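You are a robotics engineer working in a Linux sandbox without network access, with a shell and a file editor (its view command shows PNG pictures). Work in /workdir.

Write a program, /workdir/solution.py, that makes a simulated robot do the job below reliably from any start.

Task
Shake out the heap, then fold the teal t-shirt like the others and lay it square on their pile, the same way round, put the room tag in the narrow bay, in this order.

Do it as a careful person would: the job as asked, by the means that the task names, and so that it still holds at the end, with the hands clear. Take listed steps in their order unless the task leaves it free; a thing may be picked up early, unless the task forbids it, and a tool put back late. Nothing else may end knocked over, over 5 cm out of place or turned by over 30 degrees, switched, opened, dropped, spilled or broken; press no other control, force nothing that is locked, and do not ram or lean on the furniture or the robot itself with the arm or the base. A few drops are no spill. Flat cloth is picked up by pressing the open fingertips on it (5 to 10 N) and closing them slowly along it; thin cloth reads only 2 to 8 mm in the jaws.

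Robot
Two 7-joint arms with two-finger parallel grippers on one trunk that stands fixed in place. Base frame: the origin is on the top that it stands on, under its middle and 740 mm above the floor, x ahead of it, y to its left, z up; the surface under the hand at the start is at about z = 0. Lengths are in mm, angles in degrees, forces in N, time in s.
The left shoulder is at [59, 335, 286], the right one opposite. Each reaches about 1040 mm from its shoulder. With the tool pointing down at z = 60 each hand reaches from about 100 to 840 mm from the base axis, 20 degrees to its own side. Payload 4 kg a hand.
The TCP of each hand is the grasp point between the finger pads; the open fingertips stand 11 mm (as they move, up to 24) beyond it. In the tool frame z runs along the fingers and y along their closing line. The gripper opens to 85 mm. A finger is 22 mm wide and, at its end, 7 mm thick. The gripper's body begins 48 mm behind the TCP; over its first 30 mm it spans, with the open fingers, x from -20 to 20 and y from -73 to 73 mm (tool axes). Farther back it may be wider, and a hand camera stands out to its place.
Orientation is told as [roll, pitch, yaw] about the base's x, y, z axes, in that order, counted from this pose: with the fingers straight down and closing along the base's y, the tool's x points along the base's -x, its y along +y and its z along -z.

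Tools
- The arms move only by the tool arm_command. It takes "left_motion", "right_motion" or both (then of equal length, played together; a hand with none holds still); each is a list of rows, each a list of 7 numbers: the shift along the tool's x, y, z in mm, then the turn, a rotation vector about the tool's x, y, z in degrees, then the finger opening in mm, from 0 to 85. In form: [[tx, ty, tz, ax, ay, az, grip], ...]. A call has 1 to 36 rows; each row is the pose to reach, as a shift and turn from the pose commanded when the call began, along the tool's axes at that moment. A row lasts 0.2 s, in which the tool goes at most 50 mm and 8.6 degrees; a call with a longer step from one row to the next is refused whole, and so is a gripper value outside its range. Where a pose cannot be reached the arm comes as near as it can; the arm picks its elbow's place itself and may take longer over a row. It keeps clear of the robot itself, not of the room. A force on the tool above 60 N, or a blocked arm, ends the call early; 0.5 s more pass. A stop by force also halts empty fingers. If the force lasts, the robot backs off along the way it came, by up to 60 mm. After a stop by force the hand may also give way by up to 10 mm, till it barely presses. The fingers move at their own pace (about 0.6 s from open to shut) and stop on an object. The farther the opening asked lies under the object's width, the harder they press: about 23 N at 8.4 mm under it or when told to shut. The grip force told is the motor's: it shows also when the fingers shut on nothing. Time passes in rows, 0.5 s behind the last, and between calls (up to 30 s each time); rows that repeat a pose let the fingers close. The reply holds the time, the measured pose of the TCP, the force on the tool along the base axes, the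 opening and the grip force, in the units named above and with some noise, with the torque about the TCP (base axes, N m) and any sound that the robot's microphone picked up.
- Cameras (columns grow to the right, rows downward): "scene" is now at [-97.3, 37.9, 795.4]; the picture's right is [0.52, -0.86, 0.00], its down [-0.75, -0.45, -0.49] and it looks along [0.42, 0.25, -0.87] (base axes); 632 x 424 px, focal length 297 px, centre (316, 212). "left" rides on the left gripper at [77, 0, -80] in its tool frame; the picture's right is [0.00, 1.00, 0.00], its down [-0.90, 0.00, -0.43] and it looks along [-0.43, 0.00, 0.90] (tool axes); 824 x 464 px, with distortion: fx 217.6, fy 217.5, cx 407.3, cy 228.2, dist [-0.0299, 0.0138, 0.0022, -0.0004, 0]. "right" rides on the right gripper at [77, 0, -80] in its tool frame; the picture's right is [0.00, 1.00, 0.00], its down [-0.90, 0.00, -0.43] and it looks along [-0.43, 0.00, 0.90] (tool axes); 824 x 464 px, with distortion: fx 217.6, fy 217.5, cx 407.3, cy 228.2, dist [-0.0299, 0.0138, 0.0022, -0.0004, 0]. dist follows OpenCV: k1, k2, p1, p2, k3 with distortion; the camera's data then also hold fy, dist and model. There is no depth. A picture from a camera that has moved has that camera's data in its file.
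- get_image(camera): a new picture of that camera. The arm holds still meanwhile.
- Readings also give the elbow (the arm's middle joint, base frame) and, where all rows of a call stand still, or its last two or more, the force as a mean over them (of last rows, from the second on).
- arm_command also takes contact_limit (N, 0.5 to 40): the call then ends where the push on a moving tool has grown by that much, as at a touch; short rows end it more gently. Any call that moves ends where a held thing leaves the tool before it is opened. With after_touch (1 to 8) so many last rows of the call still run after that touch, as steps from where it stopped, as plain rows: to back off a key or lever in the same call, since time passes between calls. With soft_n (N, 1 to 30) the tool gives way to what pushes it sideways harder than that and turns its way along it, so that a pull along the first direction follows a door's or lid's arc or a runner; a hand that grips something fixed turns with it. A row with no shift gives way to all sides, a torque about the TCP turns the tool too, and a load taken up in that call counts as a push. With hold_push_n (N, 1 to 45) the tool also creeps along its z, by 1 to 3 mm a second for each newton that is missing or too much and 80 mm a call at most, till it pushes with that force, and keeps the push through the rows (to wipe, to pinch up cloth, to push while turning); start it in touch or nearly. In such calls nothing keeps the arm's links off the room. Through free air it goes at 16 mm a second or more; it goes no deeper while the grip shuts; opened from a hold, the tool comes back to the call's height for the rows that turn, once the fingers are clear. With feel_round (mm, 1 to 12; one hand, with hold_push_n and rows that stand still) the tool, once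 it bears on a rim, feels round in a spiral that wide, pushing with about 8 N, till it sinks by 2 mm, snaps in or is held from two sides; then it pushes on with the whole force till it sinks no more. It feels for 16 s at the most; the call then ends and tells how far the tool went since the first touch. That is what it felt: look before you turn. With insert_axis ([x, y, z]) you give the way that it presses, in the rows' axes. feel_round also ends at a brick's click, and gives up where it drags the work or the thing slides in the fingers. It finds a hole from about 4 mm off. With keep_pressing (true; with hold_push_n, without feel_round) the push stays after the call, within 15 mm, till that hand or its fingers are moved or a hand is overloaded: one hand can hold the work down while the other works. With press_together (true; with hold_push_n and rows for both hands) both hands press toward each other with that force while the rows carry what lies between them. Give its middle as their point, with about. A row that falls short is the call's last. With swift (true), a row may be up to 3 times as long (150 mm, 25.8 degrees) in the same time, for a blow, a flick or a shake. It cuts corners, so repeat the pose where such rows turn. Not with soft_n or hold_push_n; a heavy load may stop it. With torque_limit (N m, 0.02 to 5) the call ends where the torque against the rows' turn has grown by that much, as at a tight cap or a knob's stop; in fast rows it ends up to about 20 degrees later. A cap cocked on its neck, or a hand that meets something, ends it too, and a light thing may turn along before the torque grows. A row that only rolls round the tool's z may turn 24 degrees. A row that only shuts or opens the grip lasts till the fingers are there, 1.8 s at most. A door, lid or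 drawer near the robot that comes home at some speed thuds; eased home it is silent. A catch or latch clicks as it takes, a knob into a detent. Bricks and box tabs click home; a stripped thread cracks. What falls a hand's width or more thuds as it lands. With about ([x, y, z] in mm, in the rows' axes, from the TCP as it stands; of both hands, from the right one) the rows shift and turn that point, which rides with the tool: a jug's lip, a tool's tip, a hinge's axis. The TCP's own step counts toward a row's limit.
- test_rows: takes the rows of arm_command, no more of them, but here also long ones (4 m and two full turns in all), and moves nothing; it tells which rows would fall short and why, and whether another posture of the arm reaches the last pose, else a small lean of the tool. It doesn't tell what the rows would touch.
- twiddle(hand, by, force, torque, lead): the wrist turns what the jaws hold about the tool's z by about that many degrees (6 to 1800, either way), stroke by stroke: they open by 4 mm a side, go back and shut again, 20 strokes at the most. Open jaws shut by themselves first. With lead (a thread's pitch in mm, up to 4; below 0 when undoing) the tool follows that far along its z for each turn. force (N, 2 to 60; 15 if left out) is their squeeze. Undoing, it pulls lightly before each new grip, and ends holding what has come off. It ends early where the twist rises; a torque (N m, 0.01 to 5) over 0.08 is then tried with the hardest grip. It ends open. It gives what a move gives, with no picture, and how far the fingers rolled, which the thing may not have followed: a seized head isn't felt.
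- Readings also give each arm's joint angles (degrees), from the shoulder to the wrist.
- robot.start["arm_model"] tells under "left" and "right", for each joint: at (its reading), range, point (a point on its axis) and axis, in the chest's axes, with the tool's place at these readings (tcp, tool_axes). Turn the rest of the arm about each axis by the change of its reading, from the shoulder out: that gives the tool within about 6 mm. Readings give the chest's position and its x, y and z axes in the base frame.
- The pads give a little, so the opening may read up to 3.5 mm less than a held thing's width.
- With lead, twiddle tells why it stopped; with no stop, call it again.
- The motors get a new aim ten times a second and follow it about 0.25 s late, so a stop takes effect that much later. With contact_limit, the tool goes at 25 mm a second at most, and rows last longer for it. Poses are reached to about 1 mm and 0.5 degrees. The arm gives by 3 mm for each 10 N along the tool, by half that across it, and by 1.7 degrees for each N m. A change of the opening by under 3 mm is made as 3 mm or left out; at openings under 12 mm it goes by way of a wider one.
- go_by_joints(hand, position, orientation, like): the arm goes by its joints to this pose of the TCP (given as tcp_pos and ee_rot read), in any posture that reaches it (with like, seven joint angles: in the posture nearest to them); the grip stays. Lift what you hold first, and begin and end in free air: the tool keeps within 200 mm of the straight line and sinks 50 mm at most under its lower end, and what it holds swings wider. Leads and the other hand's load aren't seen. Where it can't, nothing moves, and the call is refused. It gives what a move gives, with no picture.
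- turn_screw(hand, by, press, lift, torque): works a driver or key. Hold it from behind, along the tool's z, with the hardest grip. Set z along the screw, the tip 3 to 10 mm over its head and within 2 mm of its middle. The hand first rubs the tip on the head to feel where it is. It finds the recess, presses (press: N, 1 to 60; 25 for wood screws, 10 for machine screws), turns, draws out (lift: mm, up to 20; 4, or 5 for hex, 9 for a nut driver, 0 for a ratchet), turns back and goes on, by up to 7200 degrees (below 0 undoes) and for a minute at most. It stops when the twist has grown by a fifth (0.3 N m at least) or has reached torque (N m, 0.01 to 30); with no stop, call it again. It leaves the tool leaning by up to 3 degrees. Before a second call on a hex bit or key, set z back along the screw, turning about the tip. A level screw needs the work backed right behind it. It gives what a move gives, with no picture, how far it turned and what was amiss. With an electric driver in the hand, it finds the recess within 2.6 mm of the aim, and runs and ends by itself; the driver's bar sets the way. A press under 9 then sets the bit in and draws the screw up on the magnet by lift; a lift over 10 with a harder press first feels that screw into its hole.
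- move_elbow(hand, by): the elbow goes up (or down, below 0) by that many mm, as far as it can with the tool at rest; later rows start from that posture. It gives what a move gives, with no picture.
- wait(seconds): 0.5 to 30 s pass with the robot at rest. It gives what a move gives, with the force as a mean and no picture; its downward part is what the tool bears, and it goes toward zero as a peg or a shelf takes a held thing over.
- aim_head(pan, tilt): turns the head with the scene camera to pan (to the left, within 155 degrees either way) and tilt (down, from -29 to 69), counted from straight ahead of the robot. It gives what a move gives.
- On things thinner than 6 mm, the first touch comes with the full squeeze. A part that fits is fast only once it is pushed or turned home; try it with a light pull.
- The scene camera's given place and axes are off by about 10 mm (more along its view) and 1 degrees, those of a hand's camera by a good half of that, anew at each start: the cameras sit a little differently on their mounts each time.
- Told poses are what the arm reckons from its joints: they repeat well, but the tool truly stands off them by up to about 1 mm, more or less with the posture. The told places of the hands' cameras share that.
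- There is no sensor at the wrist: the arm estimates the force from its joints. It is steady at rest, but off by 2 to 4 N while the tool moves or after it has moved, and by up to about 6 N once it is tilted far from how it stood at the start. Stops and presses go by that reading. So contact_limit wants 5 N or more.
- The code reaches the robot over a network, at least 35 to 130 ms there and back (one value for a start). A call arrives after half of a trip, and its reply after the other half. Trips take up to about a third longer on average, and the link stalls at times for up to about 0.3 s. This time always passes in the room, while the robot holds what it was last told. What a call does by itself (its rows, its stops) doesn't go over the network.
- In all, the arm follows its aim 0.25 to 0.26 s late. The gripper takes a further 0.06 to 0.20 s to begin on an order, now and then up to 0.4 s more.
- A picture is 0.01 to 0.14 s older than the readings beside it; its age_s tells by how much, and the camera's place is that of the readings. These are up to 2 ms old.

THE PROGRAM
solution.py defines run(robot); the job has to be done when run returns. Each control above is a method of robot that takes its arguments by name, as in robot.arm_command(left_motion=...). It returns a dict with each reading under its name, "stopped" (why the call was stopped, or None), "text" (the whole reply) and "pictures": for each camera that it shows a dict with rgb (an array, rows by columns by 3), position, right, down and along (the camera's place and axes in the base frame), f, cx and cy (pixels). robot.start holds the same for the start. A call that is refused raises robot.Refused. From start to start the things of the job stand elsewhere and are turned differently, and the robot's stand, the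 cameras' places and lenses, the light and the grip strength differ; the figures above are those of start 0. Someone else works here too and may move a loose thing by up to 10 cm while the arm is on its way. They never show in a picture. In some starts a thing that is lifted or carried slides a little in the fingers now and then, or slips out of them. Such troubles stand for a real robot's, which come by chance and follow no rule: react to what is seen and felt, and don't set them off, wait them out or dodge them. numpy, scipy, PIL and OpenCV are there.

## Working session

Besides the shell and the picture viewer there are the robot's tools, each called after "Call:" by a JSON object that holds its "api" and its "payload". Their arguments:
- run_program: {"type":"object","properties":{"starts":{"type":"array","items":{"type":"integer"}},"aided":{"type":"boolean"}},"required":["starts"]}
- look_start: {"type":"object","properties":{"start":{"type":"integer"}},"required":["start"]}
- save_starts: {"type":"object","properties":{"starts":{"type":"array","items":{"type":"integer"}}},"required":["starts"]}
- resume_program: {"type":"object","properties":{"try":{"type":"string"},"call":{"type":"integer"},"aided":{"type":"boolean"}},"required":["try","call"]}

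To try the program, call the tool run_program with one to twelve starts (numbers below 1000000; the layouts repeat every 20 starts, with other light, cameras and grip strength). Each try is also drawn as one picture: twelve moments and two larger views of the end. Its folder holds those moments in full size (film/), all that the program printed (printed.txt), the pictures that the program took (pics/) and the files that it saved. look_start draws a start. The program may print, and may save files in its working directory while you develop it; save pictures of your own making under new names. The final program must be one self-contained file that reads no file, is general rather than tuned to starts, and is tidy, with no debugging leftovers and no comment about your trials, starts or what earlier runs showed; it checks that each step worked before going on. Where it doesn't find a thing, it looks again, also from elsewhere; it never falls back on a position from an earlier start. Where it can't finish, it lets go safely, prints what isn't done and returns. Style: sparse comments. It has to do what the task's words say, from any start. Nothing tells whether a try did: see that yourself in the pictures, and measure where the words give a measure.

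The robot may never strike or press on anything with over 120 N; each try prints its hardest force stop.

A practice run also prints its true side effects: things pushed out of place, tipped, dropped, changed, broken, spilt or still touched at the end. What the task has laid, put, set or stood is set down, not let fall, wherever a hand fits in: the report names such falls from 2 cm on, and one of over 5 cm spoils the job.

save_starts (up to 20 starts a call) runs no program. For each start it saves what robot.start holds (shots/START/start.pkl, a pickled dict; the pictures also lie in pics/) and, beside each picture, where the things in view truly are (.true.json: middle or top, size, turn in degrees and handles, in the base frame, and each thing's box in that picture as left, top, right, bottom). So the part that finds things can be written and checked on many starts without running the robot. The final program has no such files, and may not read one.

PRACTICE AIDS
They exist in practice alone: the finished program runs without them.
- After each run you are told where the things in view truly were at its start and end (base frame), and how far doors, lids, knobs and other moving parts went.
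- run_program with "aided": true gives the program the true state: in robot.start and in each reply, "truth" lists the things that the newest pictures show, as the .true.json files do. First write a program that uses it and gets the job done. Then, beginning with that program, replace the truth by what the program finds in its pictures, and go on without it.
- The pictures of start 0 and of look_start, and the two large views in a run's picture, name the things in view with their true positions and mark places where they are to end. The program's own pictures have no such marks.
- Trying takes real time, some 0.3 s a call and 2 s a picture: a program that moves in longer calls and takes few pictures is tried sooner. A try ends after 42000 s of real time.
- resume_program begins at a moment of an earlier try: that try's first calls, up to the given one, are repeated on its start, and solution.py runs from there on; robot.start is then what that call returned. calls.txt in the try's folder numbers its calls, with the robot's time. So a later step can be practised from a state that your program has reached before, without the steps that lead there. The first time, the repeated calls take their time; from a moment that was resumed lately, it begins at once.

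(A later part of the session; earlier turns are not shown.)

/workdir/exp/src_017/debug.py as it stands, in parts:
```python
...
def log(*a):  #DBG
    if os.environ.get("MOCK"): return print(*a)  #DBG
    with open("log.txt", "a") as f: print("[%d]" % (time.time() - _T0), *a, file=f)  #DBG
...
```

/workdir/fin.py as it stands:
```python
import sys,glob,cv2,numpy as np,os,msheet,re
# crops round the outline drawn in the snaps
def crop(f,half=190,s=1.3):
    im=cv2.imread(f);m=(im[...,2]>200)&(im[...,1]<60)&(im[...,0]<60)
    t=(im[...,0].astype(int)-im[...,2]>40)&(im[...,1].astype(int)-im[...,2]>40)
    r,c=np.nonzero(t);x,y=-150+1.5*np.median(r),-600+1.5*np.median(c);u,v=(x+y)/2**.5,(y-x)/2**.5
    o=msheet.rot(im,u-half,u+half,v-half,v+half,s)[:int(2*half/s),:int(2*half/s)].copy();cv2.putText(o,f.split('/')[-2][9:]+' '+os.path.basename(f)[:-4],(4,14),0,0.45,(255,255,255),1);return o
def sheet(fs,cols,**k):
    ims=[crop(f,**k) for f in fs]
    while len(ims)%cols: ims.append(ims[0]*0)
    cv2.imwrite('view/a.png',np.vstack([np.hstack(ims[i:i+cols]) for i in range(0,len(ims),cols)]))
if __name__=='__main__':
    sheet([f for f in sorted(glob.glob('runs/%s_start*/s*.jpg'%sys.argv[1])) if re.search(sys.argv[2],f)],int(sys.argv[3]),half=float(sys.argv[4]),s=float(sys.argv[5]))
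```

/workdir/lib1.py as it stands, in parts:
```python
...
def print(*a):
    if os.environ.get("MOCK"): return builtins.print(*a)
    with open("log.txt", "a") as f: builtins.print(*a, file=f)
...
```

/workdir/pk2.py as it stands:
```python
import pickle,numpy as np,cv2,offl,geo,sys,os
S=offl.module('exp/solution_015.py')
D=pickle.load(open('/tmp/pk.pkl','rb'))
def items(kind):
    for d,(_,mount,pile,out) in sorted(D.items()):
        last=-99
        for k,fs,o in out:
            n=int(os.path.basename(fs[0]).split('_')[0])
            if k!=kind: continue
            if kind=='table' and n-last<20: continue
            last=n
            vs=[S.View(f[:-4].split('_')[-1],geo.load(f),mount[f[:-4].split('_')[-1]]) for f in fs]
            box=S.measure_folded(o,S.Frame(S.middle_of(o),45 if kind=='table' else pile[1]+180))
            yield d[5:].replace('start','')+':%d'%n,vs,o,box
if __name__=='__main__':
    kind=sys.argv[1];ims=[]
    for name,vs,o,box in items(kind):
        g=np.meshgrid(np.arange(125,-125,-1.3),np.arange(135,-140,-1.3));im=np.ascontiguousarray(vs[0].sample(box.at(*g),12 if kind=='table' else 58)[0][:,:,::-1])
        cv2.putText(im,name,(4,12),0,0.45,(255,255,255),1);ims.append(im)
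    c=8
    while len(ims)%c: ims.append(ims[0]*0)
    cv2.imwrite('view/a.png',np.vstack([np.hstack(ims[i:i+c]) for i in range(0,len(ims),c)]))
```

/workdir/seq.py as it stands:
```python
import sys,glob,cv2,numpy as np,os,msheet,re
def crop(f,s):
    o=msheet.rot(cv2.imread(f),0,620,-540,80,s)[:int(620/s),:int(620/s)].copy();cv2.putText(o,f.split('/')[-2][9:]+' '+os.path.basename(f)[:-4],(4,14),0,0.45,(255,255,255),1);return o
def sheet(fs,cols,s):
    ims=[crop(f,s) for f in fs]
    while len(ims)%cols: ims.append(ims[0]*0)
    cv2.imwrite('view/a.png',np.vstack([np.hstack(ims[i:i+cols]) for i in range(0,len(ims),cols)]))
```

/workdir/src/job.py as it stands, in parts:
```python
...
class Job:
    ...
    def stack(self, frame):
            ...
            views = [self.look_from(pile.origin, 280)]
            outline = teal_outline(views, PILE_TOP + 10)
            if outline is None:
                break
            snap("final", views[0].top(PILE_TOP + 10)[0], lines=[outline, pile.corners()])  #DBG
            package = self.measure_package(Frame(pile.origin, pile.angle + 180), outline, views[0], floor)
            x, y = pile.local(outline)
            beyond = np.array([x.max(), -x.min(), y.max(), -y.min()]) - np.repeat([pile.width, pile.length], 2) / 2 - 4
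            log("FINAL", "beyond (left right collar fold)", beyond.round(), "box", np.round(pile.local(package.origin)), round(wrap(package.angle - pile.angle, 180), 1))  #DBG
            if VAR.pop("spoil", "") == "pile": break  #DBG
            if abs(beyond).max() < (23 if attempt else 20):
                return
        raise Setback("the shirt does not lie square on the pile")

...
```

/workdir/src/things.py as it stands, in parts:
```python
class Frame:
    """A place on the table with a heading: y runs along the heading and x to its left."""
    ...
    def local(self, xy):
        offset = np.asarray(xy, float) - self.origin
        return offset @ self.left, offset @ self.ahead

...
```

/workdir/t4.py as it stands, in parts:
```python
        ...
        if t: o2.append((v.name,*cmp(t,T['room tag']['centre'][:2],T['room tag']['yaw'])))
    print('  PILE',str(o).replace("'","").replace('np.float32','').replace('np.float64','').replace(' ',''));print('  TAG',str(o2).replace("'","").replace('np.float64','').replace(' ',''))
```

```bash
cd /workdir; for n in 150 151 152 153 154 155 156 157 158 159; do echo "== $n"; grep -E 'LAID|PACKAGE|FINAL|SETBACK|PILE AG|TAG IN|STRIP' runs/017_start$n/log.txt | cut -d' ' -f2- | sed -e 's/np.float64//g; s/array//g' | cut -c1-110 | tr '\n' '|' | sed -e 's/back up //g; s/beyond (left right collar fold)//g'; echo; done; python ev.py 017 150:585,397,47 151:639,360,59 152:667,320,36 153:590,264,38 154:572,258,52 155:596,385,52 156:666,329,54 157:600,395,49 158:637,369,53 159:572,397,47
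```

```text
== 150
LAID hem None|LAID shoulders True|LAID hem False|LAID shoulders True|STRIP [335. 132.] 45.3 431 172|STRIP [333. 130.] 45.6 425 174|PACKAGE [237.  31.] 42.7 243 175 x -91.0 94.0 full 0.85 creased 488.25|PILE AGAIN [ 5. -1.] 0.5 0.54|PACKAGE [586. 394.] 318.3 248 199 x -110.0 103.0 full 0.89 creased 42.75|FINAL  [18.  5.  8. 11.] box [ 3. -1.] -0.2|TAG IN BAY (([23., -3.]), 0)|
== 151
LAID hem None|LAID shoulders True|STRIP [356.  80.] 43.1 440 166|PACKAGE [255. -15.] 40.6 231 165 x -86.0 91.0 full 0.88 creased 0.0|PILE AGAIN [ 1. -1.] -0.5 0.75|PACKAGE [648. 357.] 331.8 225 183 x -93.0 94.0 full 0.91 creased 0.0|FINAL  [-1. -1. -6.  8.] box [-2. -6.] 2.0|TAG IN BAY (([25., -2.]), 0)|
== 152
LAID hem None|LAID shoulders True|LAID hem False|LAID shoulders True|LAID hem False|LAID shoulders True|STRIP [391.  39.] 40.8 429 180|PACKAGE [281. -49.] 37.7 226 190 x -100.0 99.0 full 0.91 creased 285.75|PILE AGAIN [-2. -1.] 0.2 0.62|PACKAGE [669. 320.] 310.8 233 206 x -106.0 104.0 full 0.90 creased 0.0|FINAL  [11. 13.  1. -2.] box [-1.  1.] 4.2|TAG IN BAY (([23., -2.]), 0)|
== 153
LAID hem None|LAID shoulders True|STRIP [340.  -6.] 43.4 433 176|PACKAGE [ 242. -101.] 43.6 221 177 x -93.0 91.0 full 0.91 creased 0.0|PILE AGAIN [-1. -0.] 0.0 0.62|PACKAGE [587. 258.] 310.8 226 187 x -95.0 96.0 full 0.94 creased 0.0|FINAL  [ 7. -3. -2.  1.] box [ 5. -3.] 1.5|TAG IN BAY (([25., -2.]), 0)|
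== 154
LAID shoulders True|LAID hem False|LAID shoulders True|STRIP [340. -19.] 43.3 436 172|PACKAGE [ 247. -109.] 45.0 226 173 x -92.0 89.0 full 0.89 creased 0.0|PILE AGAIN [ 1. -0.] 1.5 0.62|PACKAGE [577. 261.] 318.9 224 191 x -100.0 100.0 full 0.93 creased 0.0|FINAL  [-3. 14. -1.  3.] box [-5. -1.] -3.8|TAG IN BAY (([28., -3.]), 0)|
== 155
LAID hem None|LAID shoulders True|STRIP [351. 109.] 47.6 429 175|PACKAGE [255.   5.] 44.4 232 165 x -91.0 98.0 full 0.87 creased 45.0|PILE AGAIN [1. 1.] -1.0 0.65|PACKAGE [596. 381.] 321.1 249 191 x -104.0 102.0 full 0.86 creased 0.0|FINAL  [8. 2. 7. 9.] box [ 1. -1.] -2.0|TAG IN BAY (([25., -0.]), 0)|
== 156
LAID hem None|LAID shoulders True|STRIP [392.  38.] 42.6 440 188|PACKAGE [296. -54.] 44.6 228 187 x -101.0 100.0 full 0.90 creased 4.5|PILE AGAIN [1. 0.] -1.5 0.65|PACKAGE [675. 326.] 325.6 227 210 x -107.0 107.0 full 0.92 creased 0.0|FINAL  [ 9. 16. -5.  6.] box [-4. -6.] 0.6|TAG IN BAY (([28., -2.]), 0)|
== 157
LAID shoulders False|LAID side False|LAID shoulders False|LAID hem True|LAID side True|LAID shoulders False|LAID side False|LAID hem False|LAID shoulders True|STRIP [349. 135.] 45.6 444 168|PACKAGE [265.  41.] 52.0 226 170 x -93.0 88.0 full 0.89 creased 27.0|PILE AGAIN [ 4. -2.] 0.2 0.55|PACKAGE [599. 398.] 315.8 221 185 x -95.0 96.0 full 0.93 creased 0.0|FINAL  [-3. 10.  2. -2.] box [-3.  3.] -4.0|TAG IN BAY (([25., -2.]), -1)|
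== 158
LAID shoulders True|LAID hem False|LAID shoulders True|STRIP [358.  80.] 46.3 436 177|STRIP [356.  78.] 46.3 433 177|PACKAGE [265. -20.] 46.7 227 178 x -92.0 92.0 full 0.90 creased 0.0|PILE AGAIN [-0. -2.] 0.5 0.67|PACKAGE [638. 364.] 324.7 226 189 x -97.0 98.0 full 0.95 creased 0.0|FINAL  [ 3.  2. -3.  2.] box [ 0. -3.] 1.2|TAG IN BAY (([26., -3.]), 0)|
== 159
LAID shoulders True|LAID hem False|LAID shoulders True|LAID hem False|LAID shoulders True|LAID hem False|LAID shoulders True|LAID hem False|LAID shoulders True|STRIP [337. 116.] 45.5 435 174|PACKAGE [245.  18.] 44.4 223 175 x -91.0 93.0 full 0.91 creased 0.0|PILE AGAIN [3. 2.] -2.2 0.48|PACKAGE [571. 390.] 322.5 228 192 x -97.0 99.0 full 0.91 creased 0.0|FINAL  [10. -0. -1.  1.] box [ 4. -3.] 4.7|TAG IN BAY (([23., -2.]), -1)|
CALIB 424 0.44 [[-0.65, -0.92, -0.06, 0.51, -0.35, 0.14], [2.38, -0.94, 8.82, 0.4, 0.06, 0.02], [9.98, -1.46, -7.98, 0.28, 0.12, 0.46]]
150 149_left.png size 250 x 213 edges [18  6  8 14] turn -0.4 sticks out 13
CALIB 470 0.45 [[-1.6, 1.76, 2.85, -0.33, -0.37, 0.67], [8.3, -1.94, 2.87, 0.45, 1.07, -0.33], [4.45, -2.05, 7.77, 0.45, -0.46, -0.95]]
151 118_left.png size 229 x 188 edges [  0  -1 -10  10] turn 2.8 sticks out 2
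CALIB 634 0.27 [[0.57, 1.31, -8.03, -0.57, 0.58, -0.44], [-2.43, 1.72, 2.95, -0.09, 0.11, 0.48], [4.46, 1.31, -11.34, -0.37, 0.38, 0.25]]
152 167_left.png size 227 x 214 edges [11 15 -2  0] turn 4.9 sticks out 4
CALIB 713 0.55 [[0.54, 0.23, 6.76, -0.04, 0.12, 0.01], [-1.02, 5.54, -12.5, -0.29, 0.26, -0.19], [0.91, -4.59, -2.7, -1.32, -0.76, -0.16]]
153 140_left.png size 224 x 191 edges [ 4 -2 -3 -1] turn 0.7 sticks out 2
CALIB 526 0.48 [[5.43, 1.32, 3.16, 0.44, -0.16, 0.12], [3.31, 2.11, 7.0, -0.76, 0.06, -0.14], [-1.28, 1.7, -1.2, -1.05, -0.16, 0.31]]
154 132_left.png size 226 x 200 edges [-3 14 -5  1] turn -3.2 sticks out 5
CALIB 330 0.49 [[1.66, 1.12, -1.53, -0.66, -0.15, -0.16], [0.82, 1.98, 4.16, 0.68, -0.04, 0.05], [12.05, -2.21, 7.63, -0.35, 0.49, -0.12]]
155 114_left.png size 245 x 201 edges [10  2  6 10] turn -1.4 sticks out 9
CALIB 591 0.45 [[-2.46, 5.56, 11.42, -0.11, 0.53, -0.47], [-3.8, 5.32, -10.22, 0.38, -0.17, -0.13], [-0.82, 1.0, 19.35, -0.35, -0.75, -0.22]]
156 116_left.png size 228 x 214 edges [ 11  15 -10  10] turn 1.5 sticks out 2
CALIB 423 0.59 [[-3.54, 3.33, 6.45, -0.05, -0.26, -0.34], [-1.48, -2.89, -10.73, -0.08, -0.25, -0.39], [18.06, 2.93, 11.21, -1.34, -0.02, -0.44]]
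157 229_left.png size 225 x 194 edges [-3  8  0 -4] turn -3.6 sticks out 4
CALIB 562 0.7 [[3.36, -1.8, -0.83, 0.2, 0.43, 0.45], [-2.09, -4.12, -9.43, 0.34, 0.3, -0.91], [11.39, 4.62, 7.24, -1.45, 0.1, -0.12]]
158 136_left.png size 226 x 194 edges [ 6 -1 -5  2] turn 1.7 sticks out 3
CALIB 563 0.75 [[1.56, -8.96, 1.26, 0.34, -0.02, -0.45], [-8.1, 0.34, -1.41, 0.09, 0.04, -0.16], [8.33, -7.0, -10.1, 0.25, 0.24, 0.18]]
159 213_left.png size 229 x 201 edges [13 -1 -3  3] turn 3.9 sticks out 2
```

View /workdir/view/a.png

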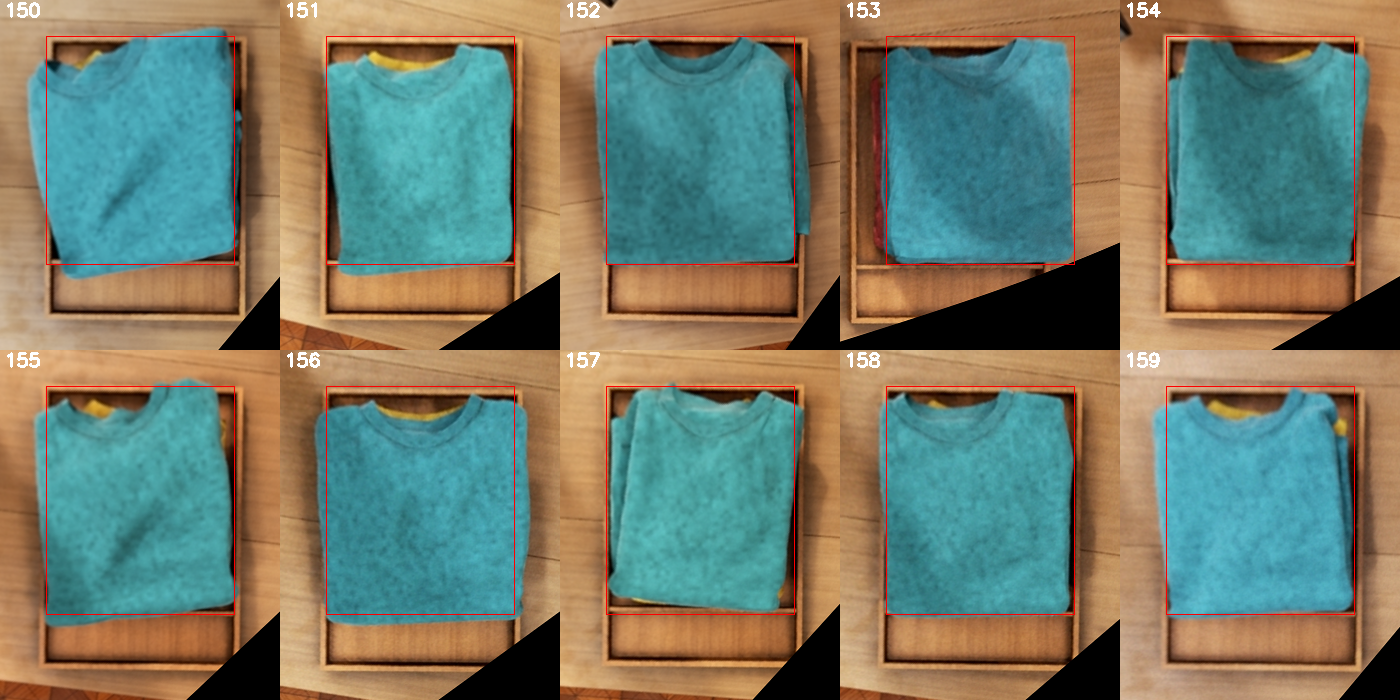

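```bash
cd /workdir && python - <<'E'
import seq,glob
fs=[]
for n in (150,155,152,156):
    a=sorted(glob.glob('runs/017_start%d/s*.jpg'%n));o=[f for f in a if 'open' in f][-1]
    s=[f for f in a if 'side' in f];fs+=[o,s[0],s[-1],[f for f in a if 'half' in f][0]]
import fin
fin.sheet(fs,4,half=260,s=1.5)
E
grep -E 'SIDE|OPEN' runs/017_start15[0256]/log.txt | cut -d: -f2- | cut -c1-150
```

```text
[3069] OPEN sides [ 158. -158.] angle 44.5 40 y -418.0 18.0 hem -409.0 x -218.0 186.0 area 136315
[3069] SIDE -1 [145, 192, 216, 212, 157, 158, 157, 157, 156, 156]
[3272] SIDE -1 [64, 67, 71, 73, 76, 80, 82, 83, 85, 82]
[3272] SIDE 1 [143, 175, 181, 185, 155, 155, 157, 158, 159, 80]
[3513] SIDE 1 [82, 83, 85, 91, 94, 94, 92, 89, 86, 76]
[3907] OPEN sides [ 156. -156.] angle 42.0 40 y -413.0 14.0 hem -408.0 x -233.0 176.0 area 134141
[3907] SIDE -1 [158, 213, 233, 204, 156, 156, 155, 153, 152, 119]
[4133] SIDE -1 [74, 80, 86, 90, 93, 92, 90, 86, 79, 70]
[4133] SIDE 1 [147, 162, 171, 176, 155, 155, 156, 157, 156, 33]
[4334] SIDE 1 [82, 79, 80, 88, 91, 92, 93, 90, 88, 72]
[2102] OPEN sides [ 154. -154.] angle 47.5 47 y -417.0 14.0 hem -412.0 x -227.0 199.0 area 134799
[2102] SIDE -1 [139, 186, 226, 205, 152, 154, 154, 154, 150, 142]
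[2382] SIDE -1 [76, 85, 92, 96, 98, 96, 91, 83, 78, 69]
[2382] SIDE 1 [145, 179, 190, 195, 148, 151, 153, 155, 155, 88]
[2666] SIDE 1 [69, 75, 79, 80, 80, 81, 80, 76, 67, 54]
[2202] OPEN sides [ 153. -154.] angle 43.3 42 y -421.0 14.0 hem -416.0 x -168.0 195.0 area 129945
[2202] SIDE -1 [137, 159, 164, 167, 155, 155, 153, 152, 152, 151]
[2502] SIDE -1 [84, 94, 97, 98, 99, 98, 96, 94, 85, 80]
[2502] SIDE 1 [136, 172, 189, 189, 146, 152, 159, 160, 162, 95]
[2757] SIDE 1 [77, 85, 88, 90, 91, 91, 91, 89, 86, 73]
```

View /workdir/view/a.png

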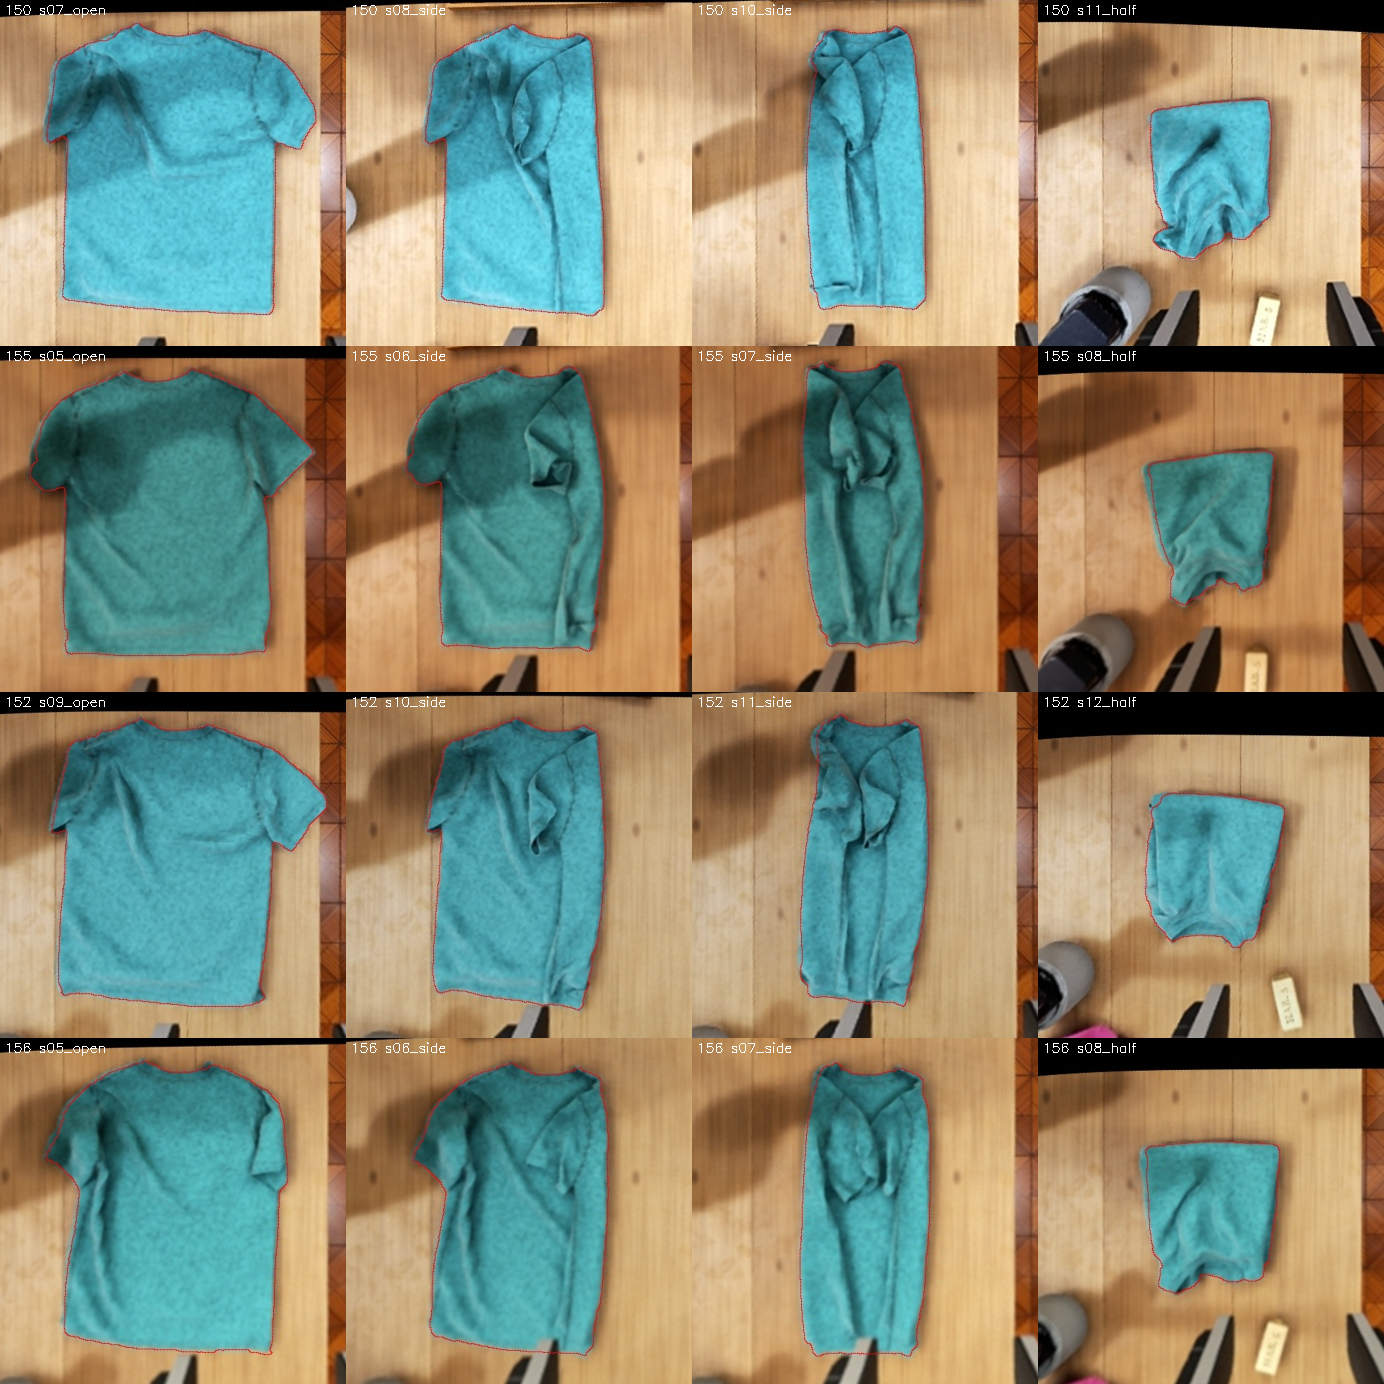

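```bash
cd /workdir && python pk.py runs/017_start* >/dev/null; cat > pk7.py <<'E'
import pk2,numpy as np,cv2,re,os
S=pk2.S;rows=[]
def poses(l): return {h:(np.array(eval(p),float),float(w)) for h,p,w in re.findall(r' ([lr]) (\[[^\]]*\]) w ([\d.]+)',l)}
fin={n.split(':')[0]:(o,b) for n,vs,o,b in pk2.items('pile')}
for name,vs,o,box in pk2.items('table'):
    f='runs/'+name.split(':')[0].replace('_','_start')+'/log.txt'
    if not os.path.exists(f) or name=='012_4:258': continue
    L=open(f).read().split('\n');j=[i for i,l in enumerate(L) if 'PACKAGE' in l][0];i=[i for i,l in enumerate(L[:j]) if 'STRIP' in l][-1]
    m=re.search(r'STRIP \[\s*(\S+)\s+(\S+)\] (\S+) (\S+) (\S+)',L[i]);st=S.Frame((float(m[1]),float(m[2])),float(m[3]))
    mv=[l for l in L[i:j] if 'MOVE' in l];k=[k for k,l in enumerate(mv) if 'hold_push' in l][0]
    a,b=poses(mv[k]),poses(mv[k+1])
    x,y=st.local(o);mid=(abs(x)<60)&(y>y.mean());sl=np.degrees(np.polyfit(x[mid],y[mid],1)[0])
    sh=[y[(s*x>35)].min() for s in (1,-1)]
    ya=[st.local(a[h][0][:2])[1]-float(m[4])/2 for h in 'lr'];yb=[st.local(b[h][0][:2])[1] for h in 'lr']
    print('%-11s'%name,'w %.1f %.1f'%(a['l'][1],a['r'][1]),'-> %.1f %.1f'%(b['l'][1],b['r'][1]),'pinch y %3.0f %3.0f'%tuple(ya),'lean',a['l'][0][4:].astype(int),a['r'][0][4:].astype(int),b['l'][0][4:].astype(int),b['r'][0][4:].astype(int),'| slant %5.1f'%sl,'fold y %3.0f'%np.median(y[mid]),'sh L-R %4.0f'%(sh[0]-sh[1]),'past hand %3.0f %3.0f'%(yb[0]-sh[0],yb[1]-sh[1]),'box %.1f'%(box.angle-st.angle))
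    rows.append([a['l'][1],a['r'][1],ya[0],ya[1],sl,sh[0]-sh[1]])
rows=np.array(rows);print(rows.mean(0).round(1),rows.std(0).round(1));print(np.corrcoef(rows.T).round(2))
E
python pk7.py
```

```text
012_14:92   w 5.1 4.8 -> 4.4 4.4 pinch y -39 -37 lean [ 3 -3] [-2  3] [ 3 -3] [-13  -2] | slant  -0.2 fold y -21 sh L-R   -2 past hand  35  35 box 1.5
012_18:92   w 4.4 4.0 -> 3.6 2.0 pinch y -37 -35 lean [ 3 -3] [-3  4] [ 3 -3] [-4  5] | slant   1.1 fold y -25 sh L-R    6 past hand  24  30 box -0.5
012_4:91    w 3.6 4.4 -> 3.6 2.4 pinch y -46 -39 lean [ 4 -3] [-3  4] [ 3 -3] [-3  3] | slant  -0.8 fold y -25 sh L-R  -15 past hand  62  40 box 2.2
012_5:92    w 3.6 3.6 -> 3.6 3.6 pinch y -36 -38 lean [ 3 -3] [-1  5] [ 0 -4] [-2  7] | slant  -5.4 fold y -32 sh L-R  -14 past hand  65  52 box 1.6
012_6:92    w 4.8 2.8 -> 4.4 2.4 pinch y -38 -41 lean [ 4 -3] [-3  3] [ 4 -3] [-4  3] | slant  -2.2 fold y -21 sh L-R  -24 past hand  42  20 box 0.1
012_7:94    w 3.6 3.9 -> 3.1 3.6 pinch y -36 -39 lean [ 3 -2] [-3  4] [ 2 -2] [-3  4] | slant  -2.2 fold y -25 sh L-R   -1 past hand  27  35 box -0.2
012_8:110   w 3.9 3.7 -> 3.9 2.8 pinch y -38 -38 lean [ 3 -3] [-3  4] [ 3 -3] [-3  3] | slant  -2.3 fold y -21 sh L-R   -6 past hand  25  20 box 2.2
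012_9:118   w 4.1 4.1 -> 4.1 4.1 pinch y -37 -36 lean [ 2 -2] [-2  6] [-7 -5] [-3  6] | slant  -2.6 fold y -21 sh L-R  -12 past hand  38  27 box 2.6
013_0:92    w 4.1 3.6 -> 3.6 3.6 pinch y -39 -35 lean [0 0] [-4 10] [-4  8] [-6 11] | slant  -0.7 fold y -24 sh L-R   -8 past hand  41  28 box 0.1
013_10:122  w 4.4 3.6 -> 4.0 3.6 pinch y -33 -40 lean [ 4 -3] [-1  5] [ 2 -4] [-3  6] | slant  -3.1 fold y -19 sh L-R  -11 past hand  30  25 box 2.5
013_11:95   w 4.0 2.0 -> 4.0 2.0 pinch y -44 -38 lean [ 3 -2] [-3  4] [ 3 -2] [-4  4] | slant  -4.1 fold y -19 sh L-R  -19 past hand  44  20 box 1.0
013_13:95   w 4.0 5.9 -> 4.0 5.0 pinch y -40 -37 lean [ 3 -3] [-3  4] [ 3 -3] [-10   0] | slant  -1.6 fold y -18 sh L-R   -8 past hand  43  32 box -0.5
013_15:94   w 3.5 3.5 -> 3.5 3.1 pinch y -39 -40 lean [ 3 -2] [-3  4] [-13  -5] [-5  5] | slant  -1.4 fold y -21 sh L-R   -4 past hand  34  32 box 1.8
013_16:106  w 4.8 3.1 -> 3.6 1.9 pinch y -43 -41 lean [ 2 -2] [-3  4] [ 3 -3] [-4  4] | slant  -3.6 fold y -21 sh L-R  -19 past hand  44  24 box 4.6
013_7:148   w 3.9 3.9 -> 3.9 3.9 pinch y -44 -37 lean [ 3 -2] [-3  4] [ 3 -3] [-4  4] | slant   1.7 fold y -32 sh L-R  -16 past hand  62  42 box 1.0
014_21:96   w 3.4 4.2 -> 3.4 3.4 pinch y -46 -47 lean [ 3 -3] [-2  4] [ 3 -3] [-2  4] | slant  -3.6 fold y -18 sh L-R   -4 past hand  32  33 box 0.2
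014_22:112  w 4.8 4.8 -> 4.4 4.4 pinch y -36 -35 lean [ 3 -2] [-3  4] [-17  -7] [-9  7] | slant  -1.0 fold y -31 sh L-R   -6 past hand  43  39 box 1.6
014_23:94   w 4.4 3.9 -> 3.9 3.9 pinch y -37 -34 lean [ 3 -3] [-3  4] [ 2 -2] [-3  4] | slant   0.8 fold y -22 sh L-R   -1 past hand  32  28 box -0.0
014_24:92   w 3.9 3.9 -> 3.9 3.9 pinch y -42 -37 lean [ 3 -2] [-3  4] [ 2 -3] [-4  4] | slant  -2.6 fold y -30 sh L-R   -8 past hand  63  50 box 1.2
014_25:94   w 3.5 4.1 -> 3.2 4.1 pinch y -44 -42 lean [ 3 -2] [-1  6] [ 2 -3] [-2  7] | slant  -0.0 fold y -19 sh L-R   -8 past hand  29  22 box 0.2
014_26:92   w 4.0 3.6 -> 3.6 1.6 pinch y -39 -38 lean [ 3 -3] [-3  4] [ 2 -3] [-4  4] | slant  -3.4 fold y -19 sh L-R   -6 past hand  21  16 box -0.0
014_27:123  w 4.9 4.3 -> 4.3 4.3 pinch y -41 -37 lean [ 3 -4] [-2  4] [ 3 -4] [-3  4] | slant  -3.2 fold y -25 sh L-R    1 past hand  42  39 box 4.0
014_28:92   w 5.2 3.7 -> 4.4 3.7 pinch y -35 -36 lean [ 3 -3] [-3  4] [ 2 -3] [-4  4] | slant   0.9 fold y -18 sh L-R   -0 past hand  31  31 box -0.4
014_37:109  w 4.8 4.3 -> 4.3 4.1 pinch y -41 -45 lean [ 3 -2] [-3  5] [-5 -5] [-4  5] | slant  -1.3 fold y -22 sh L-R  -19 past hand  47  32 box 2.3
017_150:129 w 4.4 2.0 -> 3.6 1.6 pinch y -64 -51 lean [-1 -5] [-5  3] [-6 -7] [-6  3] | slant  -5.2 fold y -25 sh L-R  -27 past hand  63  29 box -3.0
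017_151:95  w 3.3 4.0 -> 2.6 3.6 pinch y -58 -48 lean [ 3 -3] [-3  4] [ 3 -3] [-3  4] | slant  -0.3 fold y -26 sh L-R  -15 past hand  66  44 box -1.5
017_152:146 w 3.6 3.6 -> 3.3 3.6 pinch y -38 -43 lean [ 2 -3] [-3  4] [ 3 -3] [-4  4] | slant   0.9 fold y -29 sh L-R    3 past hand  35  43 box -2.2
017_153:93  w 3.6 4.3 -> 3.6 4.0 pinch y -40 -45 lean [ 3 -3] [-3  4] [ 2 -3] [-9  1] | slant   0.6 fold y -27 sh L-R  -11 past hand  38  34 box 0.3
017_154:109 w 3.6 3.6 -> 3.6 3.6 pinch y -45 -53 lean [ 3 -2] [-3  4] [ 2 -3] [-9  1] | slant   0.9 fold y -19 sh L-R  -18 past hand  45  35 box 0.5
017_155:94  w 4.0 3.6 -> 4.0 3.6 pinch y -36 -48 lean [ 3 -2] [-3  4] [ 2 -2] [-5  4] | slant  -4.4 fold y -31 sh L-R  -17 past hand  41  37 box -4.0
017_156:94  w 4.8 4.8 -> 4.3 4.0 pinch y -35 -41 lean [ 4 -4] [-3  3] [ 3 -3] [-3  3] | slant  -2.8 fold y -20 sh L-R  -20 past hand  36  23 box 2.3
017_157:210 w 4.4 3.6 -> 4.0 3.6 pinch y -45 -47 lean [ 4 -3] [-1  5] [ 3 -2] [-2  5] | slant   1.0 fold y -21 sh L-R  -15 past hand  47  35 box 5.2
017_158:115 w 3.6 6.5 -> 2.9 3.6 pinch y -68 -56 lean [ 0 -6] [-6  1] [ 0 -5] [-6  0] | slant  -0.7 fold y -22 sh L-R   -6 past hand  63  47 box 0.1
017_159:195 w 4.1 3.6 -> 3.6 3.6 pinch y -44 -48 lean [ 3 -2] [-3  4] [-11  -3] [-7  7] | slant  -2.8 fold y -25 sh L-R   -7 past hand  39  38 box -1.1
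[  4.1   3.9 -41.9 -41.2  -1.6  -9.9] [0.5 0.8 7.5 5.5 1.9 7.8]
[[ 1.   -0.06  0.31  0.35 -0.03 -0.05]
 [-0.06  1.   -0.09 -0.03  0.32  0.38]
 [ 0.31 -0.09  1.    0.69  0.01  0.3 ]
 [ 0.35 -0.03  0.69  1.    0.05  0.38]
 [-0.03  0.32  0.01  0.05  1.    0.37]
 [-0.05  0.38  0.3   0.38  0.37  1.  ]]
```

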